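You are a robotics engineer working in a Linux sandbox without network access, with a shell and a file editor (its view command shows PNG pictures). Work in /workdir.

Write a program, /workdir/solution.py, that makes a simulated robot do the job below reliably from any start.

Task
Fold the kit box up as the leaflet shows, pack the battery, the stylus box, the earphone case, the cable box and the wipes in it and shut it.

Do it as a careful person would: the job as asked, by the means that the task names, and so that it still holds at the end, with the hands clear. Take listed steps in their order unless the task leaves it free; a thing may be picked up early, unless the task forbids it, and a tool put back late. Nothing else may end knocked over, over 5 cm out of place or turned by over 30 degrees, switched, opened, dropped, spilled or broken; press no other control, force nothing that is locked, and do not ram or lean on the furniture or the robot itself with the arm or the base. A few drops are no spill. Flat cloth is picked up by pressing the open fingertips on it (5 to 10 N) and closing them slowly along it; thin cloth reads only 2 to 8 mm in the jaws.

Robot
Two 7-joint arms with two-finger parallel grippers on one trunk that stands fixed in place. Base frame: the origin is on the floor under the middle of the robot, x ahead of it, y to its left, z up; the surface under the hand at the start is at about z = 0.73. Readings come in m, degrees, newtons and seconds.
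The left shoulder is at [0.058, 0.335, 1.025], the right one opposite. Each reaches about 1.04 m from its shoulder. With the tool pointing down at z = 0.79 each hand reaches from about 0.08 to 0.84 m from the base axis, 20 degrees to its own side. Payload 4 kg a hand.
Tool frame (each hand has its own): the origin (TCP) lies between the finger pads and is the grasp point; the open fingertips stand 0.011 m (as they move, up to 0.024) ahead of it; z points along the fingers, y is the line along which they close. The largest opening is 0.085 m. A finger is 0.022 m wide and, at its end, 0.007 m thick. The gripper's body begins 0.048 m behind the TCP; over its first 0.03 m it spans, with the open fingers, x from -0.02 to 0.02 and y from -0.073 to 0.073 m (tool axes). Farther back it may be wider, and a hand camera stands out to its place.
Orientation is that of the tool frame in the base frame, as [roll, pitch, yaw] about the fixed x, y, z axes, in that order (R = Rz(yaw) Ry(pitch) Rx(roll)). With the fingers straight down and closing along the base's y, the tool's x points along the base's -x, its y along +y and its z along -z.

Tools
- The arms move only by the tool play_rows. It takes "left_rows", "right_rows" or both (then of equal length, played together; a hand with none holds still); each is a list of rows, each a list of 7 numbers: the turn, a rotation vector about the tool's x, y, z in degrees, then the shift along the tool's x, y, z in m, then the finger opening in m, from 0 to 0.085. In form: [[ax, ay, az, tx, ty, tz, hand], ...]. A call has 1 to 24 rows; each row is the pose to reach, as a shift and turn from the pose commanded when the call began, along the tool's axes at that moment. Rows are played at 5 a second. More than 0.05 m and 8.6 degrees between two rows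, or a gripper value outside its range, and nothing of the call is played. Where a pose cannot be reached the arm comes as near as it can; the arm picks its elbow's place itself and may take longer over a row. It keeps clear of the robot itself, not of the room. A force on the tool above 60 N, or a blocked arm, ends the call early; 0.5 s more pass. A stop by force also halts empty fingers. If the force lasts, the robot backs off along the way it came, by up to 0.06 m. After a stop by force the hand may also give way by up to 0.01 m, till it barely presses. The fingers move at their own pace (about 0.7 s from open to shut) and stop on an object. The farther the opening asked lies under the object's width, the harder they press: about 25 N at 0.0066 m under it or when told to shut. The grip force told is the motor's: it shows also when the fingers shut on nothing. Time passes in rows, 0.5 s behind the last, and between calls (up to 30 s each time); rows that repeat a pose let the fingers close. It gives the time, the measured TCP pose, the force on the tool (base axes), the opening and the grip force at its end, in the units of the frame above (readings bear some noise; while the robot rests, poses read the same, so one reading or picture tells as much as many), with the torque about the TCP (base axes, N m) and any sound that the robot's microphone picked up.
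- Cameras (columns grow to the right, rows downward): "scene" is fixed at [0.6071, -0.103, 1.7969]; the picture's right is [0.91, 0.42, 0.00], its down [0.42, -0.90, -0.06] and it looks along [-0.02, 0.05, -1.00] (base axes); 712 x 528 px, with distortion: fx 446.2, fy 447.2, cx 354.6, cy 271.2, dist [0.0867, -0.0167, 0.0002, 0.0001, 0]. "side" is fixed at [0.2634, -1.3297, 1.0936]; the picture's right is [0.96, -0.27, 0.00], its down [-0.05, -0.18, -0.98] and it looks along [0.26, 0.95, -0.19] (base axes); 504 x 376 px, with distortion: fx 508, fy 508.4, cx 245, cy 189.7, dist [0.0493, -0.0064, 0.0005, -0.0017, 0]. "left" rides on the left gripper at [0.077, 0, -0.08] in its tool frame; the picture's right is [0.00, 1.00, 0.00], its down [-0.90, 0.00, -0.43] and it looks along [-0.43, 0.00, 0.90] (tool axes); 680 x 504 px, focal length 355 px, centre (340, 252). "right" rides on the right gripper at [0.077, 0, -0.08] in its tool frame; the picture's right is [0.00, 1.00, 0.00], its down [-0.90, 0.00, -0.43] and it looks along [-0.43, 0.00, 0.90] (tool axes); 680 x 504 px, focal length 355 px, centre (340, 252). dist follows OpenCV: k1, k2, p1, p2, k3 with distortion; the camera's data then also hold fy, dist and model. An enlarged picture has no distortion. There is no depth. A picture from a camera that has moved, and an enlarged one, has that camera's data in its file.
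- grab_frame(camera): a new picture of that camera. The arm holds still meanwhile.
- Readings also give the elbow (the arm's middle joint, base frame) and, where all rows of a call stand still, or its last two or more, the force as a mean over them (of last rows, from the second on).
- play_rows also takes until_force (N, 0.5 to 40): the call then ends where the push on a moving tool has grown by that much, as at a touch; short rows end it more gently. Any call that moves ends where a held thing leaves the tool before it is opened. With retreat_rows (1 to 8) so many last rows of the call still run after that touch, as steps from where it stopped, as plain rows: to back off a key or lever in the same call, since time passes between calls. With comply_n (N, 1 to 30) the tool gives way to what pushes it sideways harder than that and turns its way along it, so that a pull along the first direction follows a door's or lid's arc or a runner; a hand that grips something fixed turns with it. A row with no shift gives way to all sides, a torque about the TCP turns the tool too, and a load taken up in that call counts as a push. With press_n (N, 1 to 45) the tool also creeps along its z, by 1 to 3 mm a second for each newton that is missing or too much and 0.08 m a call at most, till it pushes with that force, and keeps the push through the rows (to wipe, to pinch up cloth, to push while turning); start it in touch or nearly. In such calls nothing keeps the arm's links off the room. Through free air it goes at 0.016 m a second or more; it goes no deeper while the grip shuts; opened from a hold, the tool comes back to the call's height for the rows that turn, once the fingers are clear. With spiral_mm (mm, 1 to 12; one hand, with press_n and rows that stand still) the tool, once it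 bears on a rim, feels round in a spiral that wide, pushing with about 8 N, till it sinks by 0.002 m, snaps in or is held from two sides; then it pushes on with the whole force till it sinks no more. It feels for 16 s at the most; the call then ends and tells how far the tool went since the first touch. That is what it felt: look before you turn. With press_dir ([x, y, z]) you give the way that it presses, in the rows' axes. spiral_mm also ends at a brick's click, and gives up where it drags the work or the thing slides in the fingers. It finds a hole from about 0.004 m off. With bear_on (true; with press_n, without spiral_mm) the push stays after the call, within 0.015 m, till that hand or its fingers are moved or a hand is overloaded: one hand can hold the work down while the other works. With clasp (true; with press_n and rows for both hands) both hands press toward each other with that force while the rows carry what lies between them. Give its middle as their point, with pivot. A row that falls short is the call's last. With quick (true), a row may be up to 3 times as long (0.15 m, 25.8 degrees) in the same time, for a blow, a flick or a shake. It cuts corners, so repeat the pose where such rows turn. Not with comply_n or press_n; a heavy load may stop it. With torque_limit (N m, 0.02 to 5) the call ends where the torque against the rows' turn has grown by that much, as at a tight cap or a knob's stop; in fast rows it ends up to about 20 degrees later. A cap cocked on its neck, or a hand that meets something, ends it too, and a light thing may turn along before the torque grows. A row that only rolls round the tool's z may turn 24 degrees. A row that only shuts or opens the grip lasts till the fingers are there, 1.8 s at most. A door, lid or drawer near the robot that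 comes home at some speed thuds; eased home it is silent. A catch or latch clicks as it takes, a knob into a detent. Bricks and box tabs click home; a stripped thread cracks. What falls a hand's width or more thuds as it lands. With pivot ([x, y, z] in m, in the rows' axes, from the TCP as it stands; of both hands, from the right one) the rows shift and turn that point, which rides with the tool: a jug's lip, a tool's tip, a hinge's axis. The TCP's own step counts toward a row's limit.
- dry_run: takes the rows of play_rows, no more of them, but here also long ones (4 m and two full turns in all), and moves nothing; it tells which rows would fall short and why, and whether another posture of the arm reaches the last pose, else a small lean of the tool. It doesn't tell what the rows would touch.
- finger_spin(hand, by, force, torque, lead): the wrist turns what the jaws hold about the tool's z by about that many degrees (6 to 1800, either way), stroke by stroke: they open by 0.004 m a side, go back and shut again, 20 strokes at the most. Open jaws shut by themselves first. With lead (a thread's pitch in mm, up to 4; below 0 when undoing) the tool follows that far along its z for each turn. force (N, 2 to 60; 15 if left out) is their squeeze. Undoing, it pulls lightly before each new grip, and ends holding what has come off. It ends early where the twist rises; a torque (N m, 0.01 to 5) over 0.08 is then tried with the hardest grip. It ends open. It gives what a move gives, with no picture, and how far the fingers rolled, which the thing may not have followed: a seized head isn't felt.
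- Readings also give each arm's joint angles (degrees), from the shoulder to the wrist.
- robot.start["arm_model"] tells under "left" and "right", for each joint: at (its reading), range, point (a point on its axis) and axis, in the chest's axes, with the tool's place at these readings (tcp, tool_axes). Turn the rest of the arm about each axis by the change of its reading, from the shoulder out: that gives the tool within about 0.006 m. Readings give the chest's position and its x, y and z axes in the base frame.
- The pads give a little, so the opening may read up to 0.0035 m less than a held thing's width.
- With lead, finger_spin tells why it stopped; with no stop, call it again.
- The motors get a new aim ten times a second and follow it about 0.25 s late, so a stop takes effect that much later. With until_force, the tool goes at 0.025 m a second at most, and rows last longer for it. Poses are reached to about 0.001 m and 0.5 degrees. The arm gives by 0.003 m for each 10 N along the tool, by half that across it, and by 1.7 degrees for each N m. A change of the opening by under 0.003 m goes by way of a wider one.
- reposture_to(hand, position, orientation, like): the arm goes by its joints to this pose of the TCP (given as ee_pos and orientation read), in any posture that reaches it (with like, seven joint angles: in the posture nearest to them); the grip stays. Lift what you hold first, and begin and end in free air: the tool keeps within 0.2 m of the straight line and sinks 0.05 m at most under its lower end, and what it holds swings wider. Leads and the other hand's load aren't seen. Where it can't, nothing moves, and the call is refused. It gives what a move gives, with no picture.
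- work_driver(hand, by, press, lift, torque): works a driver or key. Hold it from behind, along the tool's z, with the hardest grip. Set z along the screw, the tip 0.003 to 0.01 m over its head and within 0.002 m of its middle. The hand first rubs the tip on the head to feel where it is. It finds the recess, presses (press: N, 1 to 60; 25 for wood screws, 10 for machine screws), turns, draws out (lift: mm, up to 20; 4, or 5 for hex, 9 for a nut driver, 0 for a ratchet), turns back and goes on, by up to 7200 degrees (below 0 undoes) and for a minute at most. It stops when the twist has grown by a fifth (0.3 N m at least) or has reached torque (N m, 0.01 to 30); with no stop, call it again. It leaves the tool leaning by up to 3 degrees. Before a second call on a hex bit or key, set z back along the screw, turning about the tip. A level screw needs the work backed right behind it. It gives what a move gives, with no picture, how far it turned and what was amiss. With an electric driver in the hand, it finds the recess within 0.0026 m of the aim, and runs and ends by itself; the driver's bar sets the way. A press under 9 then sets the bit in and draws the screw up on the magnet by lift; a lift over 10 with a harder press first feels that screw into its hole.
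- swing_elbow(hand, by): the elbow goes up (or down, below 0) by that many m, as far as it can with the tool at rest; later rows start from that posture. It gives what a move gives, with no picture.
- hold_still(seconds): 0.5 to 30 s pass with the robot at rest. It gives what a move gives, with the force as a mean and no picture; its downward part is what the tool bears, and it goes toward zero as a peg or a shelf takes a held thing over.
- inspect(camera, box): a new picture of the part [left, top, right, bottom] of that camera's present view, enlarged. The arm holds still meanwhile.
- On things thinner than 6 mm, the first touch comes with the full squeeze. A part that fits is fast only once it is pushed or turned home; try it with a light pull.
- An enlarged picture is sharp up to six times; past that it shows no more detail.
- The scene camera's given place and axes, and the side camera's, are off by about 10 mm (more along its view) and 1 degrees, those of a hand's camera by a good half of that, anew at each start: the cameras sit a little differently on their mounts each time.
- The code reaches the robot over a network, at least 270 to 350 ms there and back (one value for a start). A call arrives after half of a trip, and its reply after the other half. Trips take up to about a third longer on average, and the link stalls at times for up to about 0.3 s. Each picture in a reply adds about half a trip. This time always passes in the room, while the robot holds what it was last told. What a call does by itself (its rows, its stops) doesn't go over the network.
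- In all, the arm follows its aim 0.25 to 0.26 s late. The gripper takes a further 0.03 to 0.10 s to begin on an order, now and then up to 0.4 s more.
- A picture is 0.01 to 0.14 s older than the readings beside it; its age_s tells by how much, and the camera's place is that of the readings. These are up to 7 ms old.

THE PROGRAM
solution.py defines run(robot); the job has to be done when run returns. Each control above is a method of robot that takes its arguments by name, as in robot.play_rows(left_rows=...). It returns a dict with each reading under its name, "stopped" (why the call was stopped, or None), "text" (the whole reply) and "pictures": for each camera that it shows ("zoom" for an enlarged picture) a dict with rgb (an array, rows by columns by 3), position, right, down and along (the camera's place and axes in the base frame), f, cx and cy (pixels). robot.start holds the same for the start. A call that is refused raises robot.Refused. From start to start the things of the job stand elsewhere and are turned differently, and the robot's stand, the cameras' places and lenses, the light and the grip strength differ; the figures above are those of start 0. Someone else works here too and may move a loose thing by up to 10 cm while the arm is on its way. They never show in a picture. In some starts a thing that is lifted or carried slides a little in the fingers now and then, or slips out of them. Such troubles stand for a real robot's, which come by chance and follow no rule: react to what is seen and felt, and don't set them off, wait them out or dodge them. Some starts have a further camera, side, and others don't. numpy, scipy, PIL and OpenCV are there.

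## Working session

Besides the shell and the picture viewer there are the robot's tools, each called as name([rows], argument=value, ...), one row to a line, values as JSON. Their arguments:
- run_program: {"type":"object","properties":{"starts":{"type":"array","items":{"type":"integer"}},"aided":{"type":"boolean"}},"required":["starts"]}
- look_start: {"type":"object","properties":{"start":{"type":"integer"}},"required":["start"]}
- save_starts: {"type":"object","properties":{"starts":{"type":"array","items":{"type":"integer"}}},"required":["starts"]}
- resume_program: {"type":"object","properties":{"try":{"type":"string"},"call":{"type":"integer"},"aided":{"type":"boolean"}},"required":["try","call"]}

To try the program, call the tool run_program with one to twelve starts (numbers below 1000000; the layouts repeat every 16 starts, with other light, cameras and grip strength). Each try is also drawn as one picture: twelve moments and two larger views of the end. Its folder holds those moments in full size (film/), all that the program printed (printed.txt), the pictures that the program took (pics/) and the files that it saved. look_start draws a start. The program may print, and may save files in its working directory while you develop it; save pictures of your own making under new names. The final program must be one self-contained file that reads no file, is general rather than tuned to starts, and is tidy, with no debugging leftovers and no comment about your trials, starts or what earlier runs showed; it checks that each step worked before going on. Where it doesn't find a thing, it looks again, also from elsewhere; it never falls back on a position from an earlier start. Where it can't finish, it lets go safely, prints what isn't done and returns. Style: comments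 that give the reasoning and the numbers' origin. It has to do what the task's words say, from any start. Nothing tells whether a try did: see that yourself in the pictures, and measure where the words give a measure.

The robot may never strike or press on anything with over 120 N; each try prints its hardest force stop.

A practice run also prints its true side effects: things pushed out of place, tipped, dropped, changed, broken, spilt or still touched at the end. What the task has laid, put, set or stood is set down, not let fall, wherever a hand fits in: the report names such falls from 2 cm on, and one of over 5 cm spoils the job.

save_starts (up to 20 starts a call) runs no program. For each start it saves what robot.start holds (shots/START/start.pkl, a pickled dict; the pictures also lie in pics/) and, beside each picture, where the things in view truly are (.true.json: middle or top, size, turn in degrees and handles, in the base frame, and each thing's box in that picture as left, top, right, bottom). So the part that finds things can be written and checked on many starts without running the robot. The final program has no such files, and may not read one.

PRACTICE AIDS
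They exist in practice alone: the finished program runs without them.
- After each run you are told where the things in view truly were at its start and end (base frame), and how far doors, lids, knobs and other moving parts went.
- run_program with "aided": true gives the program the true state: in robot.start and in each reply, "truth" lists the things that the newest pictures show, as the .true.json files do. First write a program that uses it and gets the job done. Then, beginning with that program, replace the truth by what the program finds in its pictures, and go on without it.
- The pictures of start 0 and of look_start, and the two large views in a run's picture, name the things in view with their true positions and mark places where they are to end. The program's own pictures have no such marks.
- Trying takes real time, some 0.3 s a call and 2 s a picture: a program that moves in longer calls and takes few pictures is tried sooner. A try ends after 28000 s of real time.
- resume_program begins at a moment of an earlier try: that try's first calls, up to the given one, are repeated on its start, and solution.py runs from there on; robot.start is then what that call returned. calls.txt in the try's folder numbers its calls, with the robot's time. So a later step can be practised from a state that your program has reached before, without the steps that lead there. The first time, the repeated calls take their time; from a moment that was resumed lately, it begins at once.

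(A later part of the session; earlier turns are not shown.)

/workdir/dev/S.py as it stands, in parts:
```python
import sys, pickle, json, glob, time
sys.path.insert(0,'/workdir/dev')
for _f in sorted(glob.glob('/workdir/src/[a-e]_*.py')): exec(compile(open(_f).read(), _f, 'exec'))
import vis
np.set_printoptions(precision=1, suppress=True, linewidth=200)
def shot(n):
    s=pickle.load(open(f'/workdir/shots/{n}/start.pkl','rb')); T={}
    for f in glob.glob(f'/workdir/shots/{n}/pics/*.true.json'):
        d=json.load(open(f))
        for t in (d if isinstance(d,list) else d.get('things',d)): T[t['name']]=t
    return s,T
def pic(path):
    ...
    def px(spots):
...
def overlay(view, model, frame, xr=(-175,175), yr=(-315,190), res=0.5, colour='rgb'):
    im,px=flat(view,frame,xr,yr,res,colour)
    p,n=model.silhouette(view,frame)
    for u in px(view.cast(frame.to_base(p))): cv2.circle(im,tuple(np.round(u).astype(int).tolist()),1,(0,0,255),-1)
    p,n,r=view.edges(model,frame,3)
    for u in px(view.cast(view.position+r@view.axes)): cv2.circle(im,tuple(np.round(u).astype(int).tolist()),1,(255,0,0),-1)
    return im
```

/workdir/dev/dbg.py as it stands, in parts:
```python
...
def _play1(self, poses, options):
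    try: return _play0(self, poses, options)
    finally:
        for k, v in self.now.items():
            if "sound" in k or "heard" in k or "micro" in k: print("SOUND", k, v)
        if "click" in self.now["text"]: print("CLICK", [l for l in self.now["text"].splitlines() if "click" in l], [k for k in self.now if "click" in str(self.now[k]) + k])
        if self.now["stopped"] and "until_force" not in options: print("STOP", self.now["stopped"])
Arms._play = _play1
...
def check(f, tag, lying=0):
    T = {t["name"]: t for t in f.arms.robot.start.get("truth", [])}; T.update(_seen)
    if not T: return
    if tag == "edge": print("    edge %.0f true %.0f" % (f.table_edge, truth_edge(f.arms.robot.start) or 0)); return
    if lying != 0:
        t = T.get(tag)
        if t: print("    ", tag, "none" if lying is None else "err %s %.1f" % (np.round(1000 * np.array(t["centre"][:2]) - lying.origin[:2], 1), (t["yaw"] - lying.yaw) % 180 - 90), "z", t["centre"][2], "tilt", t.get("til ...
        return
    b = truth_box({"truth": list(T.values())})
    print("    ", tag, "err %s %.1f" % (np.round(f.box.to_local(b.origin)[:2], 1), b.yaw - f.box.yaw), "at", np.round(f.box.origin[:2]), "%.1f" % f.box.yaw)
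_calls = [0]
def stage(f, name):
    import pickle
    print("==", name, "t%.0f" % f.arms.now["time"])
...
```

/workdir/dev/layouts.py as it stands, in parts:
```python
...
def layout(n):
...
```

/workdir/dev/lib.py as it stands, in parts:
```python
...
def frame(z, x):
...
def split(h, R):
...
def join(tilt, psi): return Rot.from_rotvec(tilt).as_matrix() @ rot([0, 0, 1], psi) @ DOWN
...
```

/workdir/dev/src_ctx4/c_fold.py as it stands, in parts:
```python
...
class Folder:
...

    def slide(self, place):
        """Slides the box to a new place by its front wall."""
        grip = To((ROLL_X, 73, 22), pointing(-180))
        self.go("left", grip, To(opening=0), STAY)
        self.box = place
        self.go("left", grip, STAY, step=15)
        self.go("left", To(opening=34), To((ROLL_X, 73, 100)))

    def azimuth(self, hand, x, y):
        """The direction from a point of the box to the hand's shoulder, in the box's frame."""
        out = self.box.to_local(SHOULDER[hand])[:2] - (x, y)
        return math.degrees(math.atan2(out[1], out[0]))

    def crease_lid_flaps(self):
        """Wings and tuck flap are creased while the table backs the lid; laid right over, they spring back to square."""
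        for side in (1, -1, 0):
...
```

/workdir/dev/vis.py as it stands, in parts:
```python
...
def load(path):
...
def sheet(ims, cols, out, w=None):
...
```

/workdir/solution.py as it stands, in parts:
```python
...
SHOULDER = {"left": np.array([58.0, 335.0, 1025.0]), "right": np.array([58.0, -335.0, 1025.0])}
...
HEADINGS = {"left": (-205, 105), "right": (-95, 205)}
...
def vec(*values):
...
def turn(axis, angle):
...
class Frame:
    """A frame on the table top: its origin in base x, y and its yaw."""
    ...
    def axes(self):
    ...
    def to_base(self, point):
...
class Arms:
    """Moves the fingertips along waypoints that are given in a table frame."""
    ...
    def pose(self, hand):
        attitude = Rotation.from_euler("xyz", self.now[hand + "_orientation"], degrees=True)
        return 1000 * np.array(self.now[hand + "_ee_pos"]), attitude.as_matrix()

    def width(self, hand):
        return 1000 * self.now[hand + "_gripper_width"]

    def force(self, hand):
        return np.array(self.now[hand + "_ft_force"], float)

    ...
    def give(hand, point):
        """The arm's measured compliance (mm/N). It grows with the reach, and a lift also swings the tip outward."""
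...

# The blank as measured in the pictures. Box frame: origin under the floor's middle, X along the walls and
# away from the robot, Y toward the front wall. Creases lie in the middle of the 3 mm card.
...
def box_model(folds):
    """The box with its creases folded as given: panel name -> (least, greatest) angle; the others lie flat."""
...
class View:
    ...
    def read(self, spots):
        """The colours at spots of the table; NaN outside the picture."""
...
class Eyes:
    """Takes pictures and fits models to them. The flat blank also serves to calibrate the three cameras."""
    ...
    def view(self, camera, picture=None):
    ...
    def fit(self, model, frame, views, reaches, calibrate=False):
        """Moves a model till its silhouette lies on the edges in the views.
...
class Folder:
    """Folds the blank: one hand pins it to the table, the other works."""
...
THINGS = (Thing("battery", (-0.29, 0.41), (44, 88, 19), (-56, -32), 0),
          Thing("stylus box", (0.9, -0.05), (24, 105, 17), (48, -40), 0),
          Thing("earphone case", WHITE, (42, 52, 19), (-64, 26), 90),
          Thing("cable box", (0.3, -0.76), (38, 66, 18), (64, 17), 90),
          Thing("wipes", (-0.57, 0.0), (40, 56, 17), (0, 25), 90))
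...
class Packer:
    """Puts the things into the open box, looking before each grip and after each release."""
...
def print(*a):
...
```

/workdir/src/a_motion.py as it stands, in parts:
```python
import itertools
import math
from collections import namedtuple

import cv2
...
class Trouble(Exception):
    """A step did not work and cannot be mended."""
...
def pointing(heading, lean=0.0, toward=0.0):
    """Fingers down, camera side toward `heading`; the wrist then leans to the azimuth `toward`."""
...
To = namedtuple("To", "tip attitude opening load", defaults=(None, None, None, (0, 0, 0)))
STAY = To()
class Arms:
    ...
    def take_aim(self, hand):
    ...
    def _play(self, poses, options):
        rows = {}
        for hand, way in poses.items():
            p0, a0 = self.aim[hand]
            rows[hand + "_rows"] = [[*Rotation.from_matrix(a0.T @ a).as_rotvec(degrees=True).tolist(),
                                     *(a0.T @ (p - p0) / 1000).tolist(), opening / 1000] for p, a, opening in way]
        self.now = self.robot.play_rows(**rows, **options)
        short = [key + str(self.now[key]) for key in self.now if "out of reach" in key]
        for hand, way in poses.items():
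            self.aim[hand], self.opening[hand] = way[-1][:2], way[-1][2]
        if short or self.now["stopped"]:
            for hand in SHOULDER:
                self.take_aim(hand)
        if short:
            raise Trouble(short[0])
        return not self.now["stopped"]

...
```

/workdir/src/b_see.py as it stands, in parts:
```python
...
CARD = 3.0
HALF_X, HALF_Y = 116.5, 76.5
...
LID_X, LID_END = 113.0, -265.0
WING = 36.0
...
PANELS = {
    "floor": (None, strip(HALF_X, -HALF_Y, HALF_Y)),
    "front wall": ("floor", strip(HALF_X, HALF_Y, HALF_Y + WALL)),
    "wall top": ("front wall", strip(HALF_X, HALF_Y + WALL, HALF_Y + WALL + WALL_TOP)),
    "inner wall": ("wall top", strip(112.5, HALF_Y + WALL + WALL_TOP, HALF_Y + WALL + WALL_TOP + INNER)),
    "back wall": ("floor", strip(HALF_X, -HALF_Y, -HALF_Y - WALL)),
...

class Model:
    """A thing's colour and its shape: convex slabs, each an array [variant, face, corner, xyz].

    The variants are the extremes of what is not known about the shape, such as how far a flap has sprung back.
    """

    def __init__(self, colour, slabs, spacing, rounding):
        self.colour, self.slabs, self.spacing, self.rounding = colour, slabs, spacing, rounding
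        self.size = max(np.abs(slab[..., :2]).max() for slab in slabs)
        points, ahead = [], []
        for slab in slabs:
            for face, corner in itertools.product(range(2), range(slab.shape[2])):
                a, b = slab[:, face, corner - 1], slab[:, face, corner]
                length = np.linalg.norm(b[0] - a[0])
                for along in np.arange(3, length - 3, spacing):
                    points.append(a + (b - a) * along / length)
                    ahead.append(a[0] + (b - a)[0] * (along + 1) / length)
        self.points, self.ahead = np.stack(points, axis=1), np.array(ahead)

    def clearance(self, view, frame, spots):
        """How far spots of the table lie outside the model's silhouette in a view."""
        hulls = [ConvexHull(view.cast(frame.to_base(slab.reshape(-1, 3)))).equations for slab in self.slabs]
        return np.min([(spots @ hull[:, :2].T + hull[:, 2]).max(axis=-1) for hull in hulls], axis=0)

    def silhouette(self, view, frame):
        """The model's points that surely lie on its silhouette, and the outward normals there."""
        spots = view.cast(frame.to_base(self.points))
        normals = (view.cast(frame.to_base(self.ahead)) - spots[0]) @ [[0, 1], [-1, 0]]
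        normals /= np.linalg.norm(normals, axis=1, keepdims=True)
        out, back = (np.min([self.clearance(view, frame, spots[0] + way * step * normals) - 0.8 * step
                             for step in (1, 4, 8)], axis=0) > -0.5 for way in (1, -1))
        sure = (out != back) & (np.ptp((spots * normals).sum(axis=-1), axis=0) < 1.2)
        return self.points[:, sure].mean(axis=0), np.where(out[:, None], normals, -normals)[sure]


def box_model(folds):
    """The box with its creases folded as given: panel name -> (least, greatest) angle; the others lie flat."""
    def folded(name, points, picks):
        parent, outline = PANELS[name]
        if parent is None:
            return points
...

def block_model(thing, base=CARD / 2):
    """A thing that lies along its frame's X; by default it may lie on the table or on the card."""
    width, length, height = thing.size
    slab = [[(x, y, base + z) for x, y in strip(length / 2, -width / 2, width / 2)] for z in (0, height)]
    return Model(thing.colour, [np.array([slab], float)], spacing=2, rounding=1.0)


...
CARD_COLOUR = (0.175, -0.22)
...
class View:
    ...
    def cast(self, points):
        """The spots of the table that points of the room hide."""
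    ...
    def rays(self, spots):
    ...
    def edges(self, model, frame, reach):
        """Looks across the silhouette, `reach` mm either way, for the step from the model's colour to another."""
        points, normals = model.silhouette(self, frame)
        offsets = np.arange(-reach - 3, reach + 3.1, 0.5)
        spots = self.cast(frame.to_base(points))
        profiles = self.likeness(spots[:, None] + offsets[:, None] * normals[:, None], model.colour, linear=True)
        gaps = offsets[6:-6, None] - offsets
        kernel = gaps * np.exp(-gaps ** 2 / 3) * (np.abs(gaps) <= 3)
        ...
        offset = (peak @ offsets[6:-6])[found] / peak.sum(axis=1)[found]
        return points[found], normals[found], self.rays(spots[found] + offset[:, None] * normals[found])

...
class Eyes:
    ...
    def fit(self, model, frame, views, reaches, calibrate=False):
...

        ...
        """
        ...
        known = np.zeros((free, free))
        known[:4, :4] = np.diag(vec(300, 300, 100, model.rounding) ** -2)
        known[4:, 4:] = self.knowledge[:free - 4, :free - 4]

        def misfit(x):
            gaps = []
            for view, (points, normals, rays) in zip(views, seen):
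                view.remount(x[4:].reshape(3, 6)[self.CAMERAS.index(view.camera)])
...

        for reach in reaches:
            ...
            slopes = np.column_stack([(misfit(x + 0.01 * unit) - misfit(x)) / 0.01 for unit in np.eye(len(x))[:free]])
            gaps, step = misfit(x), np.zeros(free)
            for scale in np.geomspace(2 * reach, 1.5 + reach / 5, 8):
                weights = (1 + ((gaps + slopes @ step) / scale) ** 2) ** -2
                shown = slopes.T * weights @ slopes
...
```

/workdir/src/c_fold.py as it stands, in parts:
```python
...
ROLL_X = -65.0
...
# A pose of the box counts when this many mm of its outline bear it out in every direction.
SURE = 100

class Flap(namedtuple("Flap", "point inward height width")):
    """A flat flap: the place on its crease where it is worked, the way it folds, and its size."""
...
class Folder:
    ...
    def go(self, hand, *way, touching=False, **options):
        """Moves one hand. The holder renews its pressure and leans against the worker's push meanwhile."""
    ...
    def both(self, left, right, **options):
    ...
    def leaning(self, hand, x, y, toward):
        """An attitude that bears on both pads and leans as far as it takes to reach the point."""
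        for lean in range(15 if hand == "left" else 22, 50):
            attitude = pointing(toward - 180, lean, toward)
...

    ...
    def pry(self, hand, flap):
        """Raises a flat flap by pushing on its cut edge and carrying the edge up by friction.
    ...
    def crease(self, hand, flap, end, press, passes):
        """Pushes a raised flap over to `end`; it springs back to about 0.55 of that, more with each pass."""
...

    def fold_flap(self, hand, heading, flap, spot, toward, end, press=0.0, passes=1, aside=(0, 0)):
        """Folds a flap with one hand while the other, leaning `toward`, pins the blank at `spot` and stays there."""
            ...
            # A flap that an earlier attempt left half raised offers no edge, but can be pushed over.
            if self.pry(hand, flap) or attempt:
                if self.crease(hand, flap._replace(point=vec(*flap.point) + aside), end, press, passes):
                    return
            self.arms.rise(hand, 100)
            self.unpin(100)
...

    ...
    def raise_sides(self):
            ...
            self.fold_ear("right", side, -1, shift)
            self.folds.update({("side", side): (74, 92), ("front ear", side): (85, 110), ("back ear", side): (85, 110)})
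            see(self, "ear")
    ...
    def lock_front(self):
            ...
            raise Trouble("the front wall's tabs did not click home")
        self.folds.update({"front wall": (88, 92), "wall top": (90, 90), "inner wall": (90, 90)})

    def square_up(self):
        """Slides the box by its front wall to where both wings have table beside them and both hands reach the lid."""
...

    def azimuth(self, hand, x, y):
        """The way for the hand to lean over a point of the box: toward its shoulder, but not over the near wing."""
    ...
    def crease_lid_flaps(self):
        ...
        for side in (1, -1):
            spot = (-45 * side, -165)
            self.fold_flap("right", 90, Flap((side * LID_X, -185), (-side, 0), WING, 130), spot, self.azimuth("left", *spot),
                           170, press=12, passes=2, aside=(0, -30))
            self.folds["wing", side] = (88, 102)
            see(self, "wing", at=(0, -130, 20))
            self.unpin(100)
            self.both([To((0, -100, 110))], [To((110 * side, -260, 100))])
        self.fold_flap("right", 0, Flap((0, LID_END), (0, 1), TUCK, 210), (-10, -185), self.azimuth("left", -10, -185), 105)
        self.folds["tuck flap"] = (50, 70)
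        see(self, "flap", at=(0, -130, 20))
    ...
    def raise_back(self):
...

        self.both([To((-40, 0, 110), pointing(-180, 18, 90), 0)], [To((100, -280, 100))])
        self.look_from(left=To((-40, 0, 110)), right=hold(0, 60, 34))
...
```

```bash
cd /workdir/dev && cat > mock.py <<'EOF'
# kinematic mock: catches exceptions, heading and reach violations, and close hands
import sys, os, pickle, numpy as np
sys.path.insert(0,'/workdir/dev'); os.makedirs('/tmp/mock',exist_ok=True)
import layouts
os.chdir('/workdir'); L={n:layouts.layout(n) for n in range(16)}; os.chdir('/tmp/mock')
G={}; exec(compile(open('/workdir/solution.py').read(),'solution.py','exec'),G); say=print
globals().update({k:v for k,v in G.items() if k not in('print','__builtins__')})
class Refused(Exception): pass
def mock(n):
    x,y,yaw,edge,T=L[n]; start=pickle.load(open(f'/workdir/shots/{n}/start.pkl','rb')); S=dict(stage='',worst={},rows=0,h={'left':0,'right':0})
    now={k:v for k,v in start.items() if k!='pictures'}; now['stopped']=None; now['text']=''; aim={}; loads={h:np.zeros(3) for h in SHOULDER}
    def flag(k,v): S['worst'][S['stage'],k]=max(S['worst'].get((S['stage'],k),0),v)
    def put(h,p,a): now[h+'_ee_pos']=list(p/1000); now[h+'_orientation']=list(Rotation.from_matrix(a).as_euler('xyz',degrees=True))
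    class R:
        def reposture_to(s,hand,position,orientation,like):
            aim[hand]=(1000*np.array(position),Rotation.from_euler('xyz',orientation,degrees=True).as_matrix()); put(hand,*aim[hand]); return dict(now)
        def hold_still(s,seconds): return dict(now)
        def play_rows(s,**kw):
            path={}
            for h in SHOULDER:
                rows=kw.get(h+'_rows')
                if not rows: continue
                assert len(rows)<=24; p0,a0=aim[h]; last=aim[h]; path[h]=[]
                for r in rows:
                    p,a=p0+a0@np.array(r[3:6])*1000,a0@turn(r[:3],1); assert 0<=r[6]<=.085
                    assert np.linalg.norm(p-last[0])<50 and Rotation.from_matrix(a@last[1].T).magnitude()<np.radians(8.6)
                    last=(p,a); path[h].append(last); hd=np.degrees(np.arctan2(a[1,0]+a[0,1],a[0,0]-a[1,1])); S['h'][h]+=(hd-S['h'][h]+180)%360-180
                    lo,hi=HEADINGS[h]
                    if not lo-3<S['h'][h]<hi+3: flag(h+' heading',max(lo-S['h'][h],S['h'][h]-hi))
                    span=np.linalg.norm(p-309*a[:,2]-SHOULDER[h])
                    if span>730 or span<247: flag(h+' span',max(span-730,247-span))
                    lean=np.degrees(np.arccos(-a[2,2]))
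                    if lean>12 and S['stage'].startswith('pack') and p[2]<770: flag(h+' lean',lean)
                    cam=p+a@(100,0,-70)
                    for q in (cam,p+a@(0,45,-60),p+a@(0,-45,-60)):
                        v=q[0]-(q[2]-730)/2-edge+11-411
                        if v>-10: flag(h+' leaflet+10',v+10)
                aim[h]=last; put(h,last[0]+Arms.give(h,last[0])@loads[h],last[1]); now[h+'_ft_force']=list(loads[h]); now[h+'_gripper_width']=rows[-1][6]+.008*(S['stage'].startswith('pack'))+.004*(rows[-1][6]<.004 and S['stage'].startswith('fold up'))
            k=max(map(len,path.values())); S['rows']+=k+4
            for i in range(k):
                P=[]
                for h in SHOULDER:
                    p,a=path[h][i] if h in path else aim[h]
                    P.append(np.array([(*(p+a@c),r) for c,r in (((0,0,10),15),((0,0,-30),30),((0,0,-80),45),((75,0,-85),30),((0,0,-150),45),((0,0,-230),45),((0,0,-309),50))]))
                d=(np.linalg.norm(P[0][:,None,:3]-P[1][None,:,:3],axis=-1)-P[0][:,None,3]-P[1][None,:,3]).min()
                if d<15: flag('close',15-d)
            now['heard']='click, click'; return dict(now)
    R.start=start; R.Refused=Refused
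    g0=Arms._goals
    def goals(s,h,way,frame,t):
        for w in way:
            if w.tip is not None: loads[h]=frame.axes@np.asarray(w.load,float)
        return g0(s,h,way,frame,t)
    Arms._goals=goals
    things={t.colour:Frame(*(1000*np.array(T[t.name]['centre'][:2])),T[t.name]['yaw']+90) for t in THINGS}
    class V:
        camera='scene'; picture=None
        def search(s,m,mid,span,yaws): return .8,Frame(x,y,yaw)
    Eyes.view=Eyes.close_up=lambda s,*a:V(); Eyes.fit=lambda s,m,f,*a,**k:(Frame(*f.origin[:2],f.yaw),300); Eyes.find=lambda s,m,*a:things[m.colour]; Eyes.table_edge=staticmethod(lambda *a:edge-11)
    Folder.is_shut=lambda s:True; Folder.cleared=lambda *a:True
    lay=Packer.lay
    def lay1(s,t,h,*a):
        r=lay(s,t,h,*a); things[t.colour]=Frame(*s.folder.box.to_base((*t.place,0))[:2],h); return r
    Packer.lay=lay1
    G['see']=G['check']=lambda *a,**k:None; G['stage']=lambda f,name:S.update(stage=name); out=[]; G['print']=lambda *a:out.append(' '.join(map(str,a)))
    G['run'](R()); Arms._goals=g0; Packer.lay=lay
    say(n,out[-1][:60],'%ds'%(S['rows']/5),'; '.join('%s %s %.0f'%(k[0][:14],k[1],v) for k,v in S['worst'].items()))
    if len(sys.argv)>1: say('\n'.join(o for o in out if 'plan' in o))
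for n in [int(a) for a in sys.argv[1:]] or range(16): mock(n)
EOF
python3 mock.py
cat > t6.py <<'EOF'
from S import *
import builtins
note=lambda *a:None
s,T=shot(12); e=Eyes(type('R',(),{'start':s})); m=box_model({})
vs=[e.view(c,s['pictures'][c]) for c in e.CAMERAS]
sc,f=vs[0].search(m,vec(500,-120),vec(250,300),range(-45,46,3))
f,sup=e.fit(m,f,vs[:1],(12,5)); f,sup=e.fit(m,f,vs,(30,12,5,3),True)
folds={"front wall": (88, 92), "wall top": (90, 90), "inner wall": (90, 90),"tuck flap":(50,70)}
for side in (1,-1): folds.update({("side", side): (74, 92), ("front ear", side): (85, 110), ("back ear", side): (85, 110),("wing",side):(88,102)})
ims=[]
for name,extra in (('182',{}),('187',{}),('211',{"back wall": (25, 60), "lid": (-2, 20)})):
    v=e.view('scene',pic(f'/workdir/runs/031_start12/pics/{name}_zoom.png')); t0=time.process_time(); m=box_model({**folds,**extra})
    g,sup=e.fit(m,Frame(585,-195,2),[v],(14,6,3)); print(g.origin,g.yaw,sup,v.search(m,g.origin[:2],vec(0,0),[g.yaw])[0],time.process_time()-t0)
    ims.append(overlay(v,m,g,(-160,160),(-320,120),0.9))
vis.sheet(ims,3,'/workdir/tmp.png')
EOF
python3 t6.py; cat ../runs/031_start12/log.txt | cut -c1-180 | head -30
```

```text
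0 The box is folded, packed and shut. 409s fold up the si close 13; crease the lid close 37
1 The box is folded, packed and shut. 429s crease the lid close 23
2 The box is folded, packed and shut. 406s fold up the si close 13; crease the lid close 43; crease the lid right span 20; raise the back close 11
3 The box is folded, packed and shut. 400s fold up the si close 13; crease the lid close 43; raise the back close 11
4 The box is folded, packed and shut. 402s fold up the si close 13; crease the lid close 45; raise the back close 11
5 The box is folded, packed and shut. 397s fold up the si close 13; crease the lid close 44; raise the back close 11
6 The box is folded, packed and shut. 394s fold up the si close 13; crease the lid close 45; raise the back close 11
7 The box is folded, packed and shut. 395s fold up the si close 13; crease the lid close 45; raise the back close 11
8 The box is folded, packed and shut. 394s fold up the si close 13; crease the lid close 45; raise the back close 11
9 The box is folded, packed and shut. 398s fold up the si close 13; crease the lid close 45; raise the back close 11
10 The box is folded, packed and shut. 399s fold up the si close 13; crease the lid close 45; raise the back close 11
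11 The box is folded, packed and shut. 397s fold up the si close 13; crease the lid close 45; raise the back close 11
12 The box is folded, packed and shut. 418s crease the lid close 21; pack the thing left lean 20
13 The box is folded, packed and shut. 408s fold up the si close 13; crease the lid close 37
14 The box is folded, packed and shut. 411s fold up the si close 13; crease the lid close 38
15 The box is folded, packed and shut. 395s fold up the si close 13; crease the lid close 45; raise the back close 11
[ 581.7 -185.4  730. ] 1.381188570253583 4.583265947369503 0.558179 0.20387516799999972
[ 579.9 -186.   730. ] 1.973404559959452 3.2736355963127317 0.61377996 0.1857074019999998
[ 580.8 -189.9  730. ] 1.0155956187543835 3.2503941661105977 0.6283895 0.18979991599999968
edge r [  -0.7 -306.6   -0.2] F [  0.6 -13.2   6.2] w0.2  t319
arc r [  -0.4 -289.1   31. ] F [  0.5 -10.4   6.4] w0.2  t322
crease r [  -1.3 -265.3   22.5] F [-0.1 -4.6 -1.4] w0.2  t328
    flap BW=-0 LBE=96 LW=96 LS=90 LID=0 TF=60 RBE=101 RW=95 RS=90 err [-1. -0.] 0.0
    measure: err [-2. -0.] 0.0
pin l [-37.2  -1.2   1.3] F [ 0.7 -1.6  9.4] w0.1  t350
pinch r [ 112.  -213.5   15.3] F [ 2.6 -0.5  0.1] w3.1  t352
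lifted r [ 110.4 -156.1  108.2] F [ 2.1 -3.1 -0.8] w3.0  t355
    lifted BW=42 FW=89 IW=88 LW=100 LID=7 RBE=101 RFE=90 RS=90 WT=91 err [ 2. -2.] -0.3
    let go BW=11 FW=89 IW=88 LBE=96 TF=59 RBE=101 RFE=90 RS=90 WT=91 err [ 2. -2.] -0.3
back r [  1.5 -77.7 173.2] F [ 0.8 -1.2  1.1] w0.1  t367
    back BW=65 FW=89 IW=88 LID=38 TF=47 RBE=101 RFE=90 RS=90 WT=91 err [ 3. -1.] 0.0
    rest BW=28 FW=89 IW=88 TF=47 RBE=101 RFE=90 RW=95 RS=90 WT=91 err [ 2. -1.] 0.0
    measure: err [ 2. -1.] 0.0
cup r [  0. -54.  33.] F [ 0.5 -1.   1.6] w85.3  t399
    l [ 0.3 85.1 34. ] F [0.2 0.2 0.1] w60.7  t399
    cup BW=91 FW=89 IW=90 LBE=96 LID=57 TF=52 RBE=101 RFE=90 WT=89 err [-0. -3.] 0.0
clamp r [  0.6 -42.3  32.7] F [ 0.2 -3.4  1.4] w85.9  t401
    l [ 0.5 86.1 33.6] F [-0.3  2.9  0.2] w60.7  t401
    clamp BW=91 FW=89 IW=90 LBE=100 LID=63 TF=52 RBE=101 RFE=90 WT=89 err [-0. -2.] 0.0
tuck r [  1.7 -42.3  32.4] F [-0.2 -6.3  2.7] w85.7  t407
    l [ 1.8 68.8 66.5] F [ 0.2  5.6 -0.5] w60.7  t407
    tuck BW=88 FW=89 IW=90 LBE=97 LID=74 TF=95 RBE=101 RFE=90 WT=89 err [-1. -2.] -0.3
    tuck BW=88 FW=89 IW=90 LBE=97 LW=96 LID=74 TF=95 RBE=101 WT=89 err [-1. -2.] -0.3
in r [  1.6 -39.5  34.6] F [ 1.2 -6.1  4.6] w86.3  t411
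    l [ 2.  72.8 48.8] F [-0.8  6.5 -3.7] w60.7  t411
    in BW=87 FW=89 IW=90 LBE=96 LW=96 LID=83 TF=93 RBE=96 WT=89 err [-1. -1.] -0.3
    in BW=87 FW=90 IW=90 LBE=93 LW=96 LID=84 TF=92 RBE=93 WT=89 err [-2.  1.] 0.0
home r [ -0.7 -35.6  33.8] F [-1.7 -5.4 12.4] w85.5  t417
    l [ 1.2 86.7 30.6] F [0.1 2.5 0.3] w60.7  t417/workdir/dev/mock.py:32: RuntimeWarning: invalid value encountered in arccos
  lean=np.degrees(np.arccos(-a[2,2]))
```

View /workdir/tmp.png

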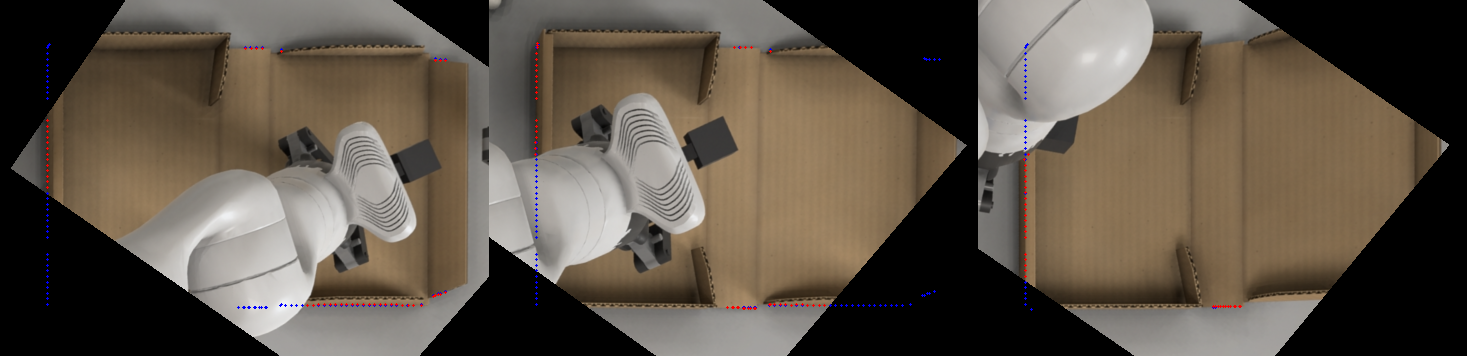

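```bash
cd /workdir && grep -h -i "out of reach" runs/*/log.txt runs/*/printed.txt | cut -c1-300 | sort | uniq | head -5; python3 - <<'EOF'
s=open('src/b_see.py').read()
i=s.index('class Model:'); j=s.index('def block_model')
s=s[:i]+'''class Model:
    """A thing's colour and its shape: convex slabs, each an array [variant, face, corner, xyz].

    The first variant is the likeliest shape; any others are its extremes, as a flap may spring back more or less.
    """

    def __init__(self, colour, slabs, spacing, rounding):
        self.colour, self.slabs, self.spacing, self.rounding = colour, slabs, spacing, rounding
        self.size = max(np.abs(slab[..., :2]).max() for slab in slabs)
        points, ahead = [], []
        for slab in slabs:
            for face, corner in itertools.product(range(2), range(slab.shape[2])):
                a, b = slab[:, face, corner - 1], slab[:, face, corner]
                length = np.linalg.norm(b[0] - a[0])
                for along in np.arange(3, length - 3, spacing):
                    points.append(a + (b - a) * along / length)
                    ahead.append(a[0] + (b - a)[0] * (along + 1) / length)
        self.points, self.ahead = np.stack(points, axis=1), np.array(ahead)

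    def clearance(self, view, frame, spots, variants=1):
        """How far spots of the table lie outside the model's silhouette in a view."""
        hulls = [ConvexHull(view.cast(frame.to_base(slab[:variants].reshape(-1, 3)))).equations for slab in self.slabs]
        return np.min([(spots @ hull[:, :2].T + hull[:, 2]).max(axis=-1) for hull in hulls], axis=0)

    def silhouette(self, view, frame):
        """The model's points on its silhouette, the outward normals there, and by how much each may be off."""
        spots = view.cast(frame.to_base(self.points))
        normals = (view.cast(frame.to_base(self.ahead)) - spots[0]) @ [[0, 1], [-1, 0]]
        normals /= np.linalg.norm(normals, axis=1, keepdims=True)
        steps = vec(1, 4, 8)[:, None]
        out, back = ((self.clearance(view, frame, spots[0] + way * steps[..., None] * normals) > 0.8 * steps - 0.5).all(axis=0)
                     for way in (1, -1))
        doubt = np.maximum(np.ptp((spots * normals).sum(axis=-1), axis=0) / 2, -self.clearance(view, frame, spots[0], None))
        on = out != back
        return self.points[0, on], np.where(out[:, None], normals, -normals)[on], doubt[on]


def box_model(folds):
    """The box with its creases folded as given: panel name -> (angle, uncertainty); the others lie flat."""
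    def folded(name, points, errors):
        parent, outline = PANELS[name]
        if parent is None:
            return points
        a, b, c = (vec(*corner, CARD / 2) for corner in outline[:3])
        axis = (b - a) / np.linalg.norm(b - a) * np.sign(np.cross(b - a, c - a)[2])
        angle, uncertainty = folds.get(name, (0, 0))
        return folded(parent, a + (points - a) @ turn(axis, angle + errors[0] * uncertainty).T, errors[::-1])

    slabs = []
    for name, (_, outline) in PANELS.items():
        flat = np.array([[(*corner, z) for corner in outline] for z in (0, CARD)], float)
        slabs.append(np.array([folded(name, flat, errors) for errors in [(0, 0), *itertools.product((-1, 1), repeat=2)]]))
    return Model(CARD_COLOUR, slabs, spacing=5, rounding=0.02)


'''+s[j:]
s=s.replace("        points, normals = model.silhouette(self, frame)\n","        points, normals, doubt = model.silhouette(self, frame)\n")
s=s.replace("return points[found], normals[found], self.rays(spots[found] + offset[:, None] * normals[found])","return points[found], normals[found], self.rays(spots[found] + offset[:, None] * normals[found]), doubt[found]")
s=s.replace("for view, (points, normals, rays) in zip(views, seen):","for view, (points, normals, rays, _) in zip(views, seen):")
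s=s.replace('''            gaps, step = misfit(x), np.zeros(free)
''','''            gaps, step = misfit(x), np.zeros(free)
            trust = 1 / (1 + (np.concatenate([doubt for *_, doubt in seen]) / (1 + reach / 10)) ** 2)
''')
s=s.replace("weights = (1 + ((gaps + slopes @ step) / scale) ** 2) ** -2","weights = trust * (1 + ((gaps + slopes @ step) / scale) ** 2) ** -2")
s=s.replace("known[:4, :4] = np.diag(vec(300, 300, 100, model.rounding) ** -2)","known[:4, :4] = np.diag(vec(reaches[0], reaches[0], 60 * reaches[0] / model.size, model.rounding) ** -2)")
open('src/b_see.py','w').write(s)
s=open('src/c_fold.py').read()
s=s.replace('{("side", side): (74, 92), ("front ear", side): (85, 110), ("back ear", side): (85, 110)}','{("side", side): (83, 6), ("front ear", side): (97, 10), ("back ear", side): (97, 10)}')
s=s.replace('''self.folds.update({"front wall": (88, 92), "wall top": (90, 90), "inner wall": (90, 90)})''','''self.folds.update({"front wall": (89, 1), "wall top": (91, 0), "inner wall": (90, 0), ("side", 1): (90, 1), ("side", -1): (90, 1),
                           ("front ear", 1): (90, 0), ("front ear", -1): (90, 0)})''')
s=s.replace('(88, 102)','(96, 4)').replace('= (50, 70)','= (60, 6)').replace('{"back wall": (25, 60), "lid": (-2, 20)}','{"back wall": (48, 14), "lid": (3, 6)}')
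s=s.replace('for lean in range(15 if hand == "left" else 22, 50):','for lean in range(28, 50):')
s=s.replace('(-10, -185), self.azimuth("left", -10, -185), 105)','(-10, -172), self.azimuth("left", -10, -172), 105)')
s=s.replace('pointing(-180, 18, 90), 0)], [To((100, -280, 100))]','pointing(-180, 24, 90), 0)], [To((100, -280, 100))]')
s=s.replace("SURE = 100","SURE = 15")
open('src/c_fold.py','w').write(s)
s=open('dev/S.py').read()
s=s.replace("p,n=model.silhouette(view,frame)","p,n,d=model.silhouette(view,frame)").replace("p,n,r=view.edges(model,frame,3)","p,n,r,d=view.edges(model,frame,3)")
s=s.replace("for u in px(view.cast(view.position+r@view.axes)): cv2.circle(im,tuple(np.round(u).astype(int).tolist()),1,(255,0,0),-1)","for u,k in zip(px(view.cast(view.position+r@view.axes)),d): cv2.circle(im,tuple(np.round(u).astype(int).tolist()),1,(255,0,0) if k<2 else (255,255,0),-1)")
s=s.replace("import vis\n","import vis\nnote=lambda *a:None\n")
open('dev/S.py','w').write(s)
s=open('dev/dbg.py').read()
s+='''    return
'''
s=s.replace('''"at", np.round(f.box.origin[:2]), "%.1f" % f.box.yaw)
''','''"at", np.round(f.box.origin[:2]), "%.1f" % f.box.yaw)
    if tag == "measured" and RESCUE and (np.linalg.norm((b.origin - f.box.origin)[:2]) > 4 or abs(b.yaw - f.box.yaw) > 1.3): print("     RESCUE"); f.box = b
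RESCUE = True
''')
open('dev/dbg.py','w').write(s)
s=open('dev/t6.py').read()
s=s.replace('''folds={"front wall": (88, 92), "wall top": (90, 90), "inner wall": (90, 90),"tuck flap":(50,70)}''','''folds={"front wall": (89, 1), "wall top": (91, 0), "inner wall": (90, 0),"tuck flap":(60,6)}''').replace("(74, 92)","(90,1)").replace('("front ear", side): (85, 110)','("front ear", side): (90,0)').replace("(85, 110)","(97,10)").replace("(88,102)","(96,4)").replace('(25, 60), "lid": (-2, 20)','(48,14), "lid": (3,6)')
open('dev/t6.py','w').write(s)
s=open('dev/mock.py').read()
s=s.replace("flag(h+' span',max(span-730,247-span))","flag(h+' span',max(span-730,247-span)); len(sys.argv)>1 and say(h,np.round(p),span,np.round(aim[h][0]))").replace("np.arccos(-a[2,2])","np.arccos(min(1,-a[2,2]))")
open('dev/mock.py','w').write(s)
EOF
dev/mk full; cd dev; python3 t6.py; python3 mock.py 2 5 12 14
```

```text
 l tip [ 16.4  87.4 140.3] F [-0.5  1.1  0.1]  ['left hand out of reach, approached as far as the arm can']
 r tip [-157.2   -5.   173.5] F [-0.5  0.3 -0.4]  ['left hand out of reach, approached as far as the arm can']
SHORT ['left hand out of reach, approached as far as the arm can: row 1 (row 1: joint 6, 7 at its end (1 is at the shoulder); short by 0.004 m and 0.0 degrees)']
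SHORT ['left hand out of reach, approached as far as the arm can: row 1 (row 1: joint 6, 7 at its end (1 is at the shoulder); short by 0.007 m and 3.0 degrees)']
SHORT ['left hand out of reach, approached as far as the arm can: row 1 (row 1: joint 6, 7 at its end (1 is at the shoulder); short by 0.008 m and 3.0 degrees)']
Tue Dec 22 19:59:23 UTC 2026
[ 580.7 -184.7  730. ] 1.3843477170766025 45.78956229473755 0.58802605 0.2814350560000003
[ 580.3 -185.3  730. ] 1.5936518557427763 42.59092255508557 0.6396866 0.3155345409999999
[ 580.5 -189.8  730. ] 1.1662934309235888 26.289099173683116 0.7149744 0.30693250299999963
right [ 245. -311.  787.] 244.2553610848202 [ 244. -303.  788.]
right [ 245. -319.  786.] 231.75473872981053 [ 244. -303.  788.]
right [ 245. -327.  785.] 227.31171193136288 [ 244. -303.  788.]
right [ 245. -335.  784.] 231.5615119819703 [ 244. -303.  788.]
right [ 245. -343.  783.] 244.01772955515386 [ 244. -303.  788.]
2 The box is folded, packed and shut. 406s crease the lid close 26; crease the lid right span 20
  # plan battery left -178.00 -180 0
  # plan stylus box left 104.00 0 4
  # plan earphone case left -169.00 -90 0
  # plan cable box left -41.00 -90 0
  # plan wipes left -69.00 -90 0
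5 The box is folded, packed and shut. 398s crease the lid close 25
  # plan battery left -89.00 0 0
  # plan stylus box left -30.00 0 0
  # plan earphone case left -148.00 -90 0
  # plan cable box left -79.00 -90 0
  # plan wipes left -20.00 -90 0
12 The box is folded, packed and shut. 418s crease the lid close 20; pack the thing left lean 20
  # plan battery right -24.00 0 0
  # plan stylus box right 18.00 0 0
  # plan earphone case left -11.00 -90 20
  # plan cable box right 45.00 90 4
  # plan wipes left -86.00 -90 16
14 The box is folded, packed and shut. 411s crease the lid close 25
  # plan battery left -188.00 -180 0
  # plan stylus box right -3.00 0 0
  # plan earphone case left -93.00 -90 0
  # plan cable box left 2.00 -90 8
  # plan wipes left -6.00 -90 8
```

```bash
cd /workdir && python3 - <<'EOF'
s=open('src/c_fold.py').read()
i=s.index('    def square_up('); j=s.index('    def azimuth(')
s=s[:i]+'''    def slide(self, place):
        """Slides the box to a new place by its front wall."""
        grip = To((ROLL_X, 73, 22), pointing(-180))
        self.go("left", grip, To(opening=0), STAY)
        self.box = place
        self.go("left", grip, STAY, step=15)
        self.go("left", To(opening=34), To((ROLL_X, 73, 100)), To((0, 60, 110), pointing(-110)))

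    def square_up(self):
        """Both wings need table beside them, short of the leaflet, and the left hand has to reach the lid."""
        self.go("right", To((60, -120, 110)), To((0, -250, 110), pointing(90)))
        front = self.box.to_base((0, HALF_Y, 0))[1] + max(0, 45 - abs(self.box.yaw))
        self.slide(Frame(np.clip(480, self.table_edge + 191, self.table_edge + 223), front - HALF_Y, 0))

'''+s[j:]
s=s.replace('''            spot = (-45 * side, -165)
            self.fold_flap("right", 90, Flap((side * LID_X, -185), (-side, 0), WING, 130), spot, self.azimuth("left", *spot),
                           170, press=12, passes=2, aside=(0, -30))''','''            if side < 0 and self.box.origin[0] < 450:
                # The near wing would lie too close under the right shoulder; the far one no longer needs room.
                self.go("left", To((ROLL_X, 73, 100), pointing(-180), 34))
                self.slide(Frame(self.table_edge + 256, self.box.origin[1], 0))
            spot = (-45 * side, -180)
            self.fold_flap("right", 90, Flap((side * LID_X, -200), (-side, 0), WING, 130), spot, self.azimuth("left", *spot),
                           170, press=12, passes=2)''')
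s=s.replace("end, press=0.0, passes=1, aside=(0, 0)):","end, press=0.0, passes=1):")
s=s.replace('''            if self.pry(hand, flap) or attempt:
                if self.crease(hand, flap._replace(point=vec(*flap.point) + aside), end, press, passes):
                    return
''','''            if (self.pry(hand, flap) or attempt) and self.crease(hand, flap, end, press, passes):
                return
''')
open('src/c_fold.py','w').write(s)
s=open('src/a_motion.py').read()
s=s.replace('''        short = [key + str(self.now[key]) for key in self.now if "out of reach" in key]
        for hand, way in poses.items():
            self.aim[hand], self.opening[hand] = way[-1][:2], way[-1][2]
        if short or self.now["stopped"]:
            for hand in SHOULDER:
                self.take_aim(hand)
        if short:
            raise Trouble(short[0])
        return not self.now["stopped"]''','''        for hand, way in poses.items():
            self.aim[hand], self.opening[hand] = way[-1][:2], way[-1][2]
            # The robot counts the next rows from where it got to if the last row fell short, or if it was stopped.
            short = " ".join(str(self.now[key]) for key in self.now if key.startswith(hand) and "out of reach" in key)
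            if re.search(rf"\\b{len(way)}\\b", short.split("(")[0]):
                self.take_aim(hand)
                if np.linalg.norm(self.aim[hand][0] - way[-1][0]) > 25:
                    raise Trouble(f"the {hand} hand cannot reach its place")
        if self.now["stopped"]:
            for hand in SHOULDER:
                self.take_aim(hand)
        return not self.now["stopped"]''')
s=s.replace("import math\n","import math\nimport re\n")
open('src/a_motion.py','w').write(s)
s=open('dev/dbg.py').read()
s=s.replace('''            if "sound" in k or "heard" in k or "micro" in k: print("SOUND", k, v)
        if "click" in self.now["text"]: print("CLICK", [l for l in self.now["text"].splitlines() if "click" in l], [k for k in self.now if "click" in str(self.now[k]) + k])
''','''            if "heard" in k: print("SOUND", v)
            if "out of reach" in k or "clear" in k: print("SHORT", k, v, len(next(iter(poses.values()))))
''')
open('dev/dbg.py','w').write(s)
EOF
grep -h "out of reach" runs/*/log.txt | cut -c1-330 | sort | uniq | tail -6; dev/mk full; cd dev; python3 mock.py | cut -c1-200
```

```text
SHORT ['right hand out of reach, approached as far as the arm can: row 1 (row 1: the arm would meet the other arm; short by 0.019 m and 3.0 degrees)']
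SHORT ['right hand out of reach, approached as far as the arm can: row 3 (row 3: the arm would meet the other arm; short by 0.019 m and 3.0 degrees)']
SHORT ['right hand out of reach, approached as far as the arm can: row 5 (row 5: the arm would meet the other arm; short by 0.023 m and 7.0 degrees)']
TROUBLE left hand out of reach, approached as far as the arm canrow 13 (row 13: joint 4 at its end (1 is at the shoulder); short by 0.03 m and 1.0 degrees)
TROUBLE right hand out of reach, approached as far as the arm canrow 1 (row 1: joint 4 at its end (1 is at the shoulder); short by 0.014 m and 0.0 degrees)
TROUBLE right hand out of reach, approached as far as the arm canrow 4 (row 4: the arm would meet the other arm; short by 0.034 m and 0.0 degrees)
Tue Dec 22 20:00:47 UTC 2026
0 The box is folded, packed and shut. 409s crease the lid close 25
1 The box is folded, packed and shut. 429s crease the lid close 20
2 The box is folded, packed and shut. 418s crease the lid close 8
3 The box is folded, packed and shut. 413s crease the lid close 9
4 The box is folded, packed and shut. 402s crease the lid close 25
5 The box is folded, packed and shut. 397s crease the lid close 25
6 The box is folded, packed and shut. 394s crease the lid close 25
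7 The box is folded, packed and shut. 395s crease the lid close 25
8 The box is folded, packed and shut. 394s crease the lid close 25
9 The box is folded, packed and shut. 398s crease the lid close 25
10 The box is folded, packed and shut. 399s crease the lid close 25
11 The box is folded, packed and shut. 398s crease the lid close 25
12 The box is folded, packed and shut. 418s crease the lid close 17; pack the thing left lean 20
13 The box is folded, packed and shut. 408s crease the lid close 25
14 The box is folded, packed and shut. 411s crease the lid close 25
15 The box is folded, packed and shut. 395s crease the lid close 25
```

```bash
cd /workdir/dev && sed -i "s/if d<15: flag('close',15-d)/if d<15: flag('close',15-d); len(sys.argv)>1 and say('close',round(d),np.round(P[0][0,:3]),np.round(P[1][0,:3]),divmod((np.linalg.norm(P[0][:,None,:3]-P[1][None,:,:3],axis=-1)-P[0][:,None,3]-P[1][None,:,3]).argmin(),7))/" mock.py && python3 mock.py 5 | cut -c1-150 | head -30
```

```text
close -3 [ 485. -244.  855.] [ 512. -381.  844.] (np.int64(3), np.int64(3))
close -10 [ 489. -251.  853.] [ 473. -372.  844.] (np.int64(3), np.int64(3))
close 7 [ 493. -257.  852.] [ 434. -364.  844.] (np.int64(2), np.int64(3))
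close 6 [ 462. -299.  724.] [ 479. -398.  766.] (np.int64(3), np.int64(2))
close 6 [ 462. -299.  724.] [ 479. -398.  766.] (np.int64(3), np.int64(2))
close 6 [ 462. -299.  724.] [ 479. -398.  766.] (np.int64(3), np.int64(2))
close 6 [ 462. -299.  724.] [ 479. -398.  766.] (np.int64(3), np.int64(2))
close 6 [ 462. -299.  724.] [ 479. -398.  766.] (np.int64(3), np.int64(2))
close 6 [ 462. -299.  724.] [ 479. -398.  766.] (np.int64(3), np.int64(2))
5 The box is folded, packed and shut. 397s crease the lid close 25
  # plan battery left -89.00 0 0
  # plan stylus box left -30.00 0 0
  # plan earphone case left -148.00 -90 0
  # plan cable box left -79.00 -90 0
  # plan wipes left -20.00 -90 0
```

```bash
cd /workdir && python3 - <<'EOF'
s=open('src/c_fold.py').read()
s=s.replace("self.both([To((0, -100, 110))], [To((110 * side, -260, 100))])","self.both([To((0, -40, 110))], [To((110 * side, -290, 100))])")
open('src/c_fold.py','w').write(s)
EOF
dev/mk full; cd dev; python3 mock.py 5 | cut -c1-150 | grep -v plan | tail -4
```

```text
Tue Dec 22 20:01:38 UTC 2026
close 6 [ 462. -299.  724.] [ 479. -398.  766.] (np.int64(3), np.int64(2))
close 6 [ 462. -299.  724.] [ 479. -398.  766.] (np.int64(3), np.int64(2))
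close 6 [ 462. -299.  724.] [ 479. -398.  766.] (np.int64(3), np.int64(2))
5 The box is folded, packed and shut. 398s crease the lid close 9
```

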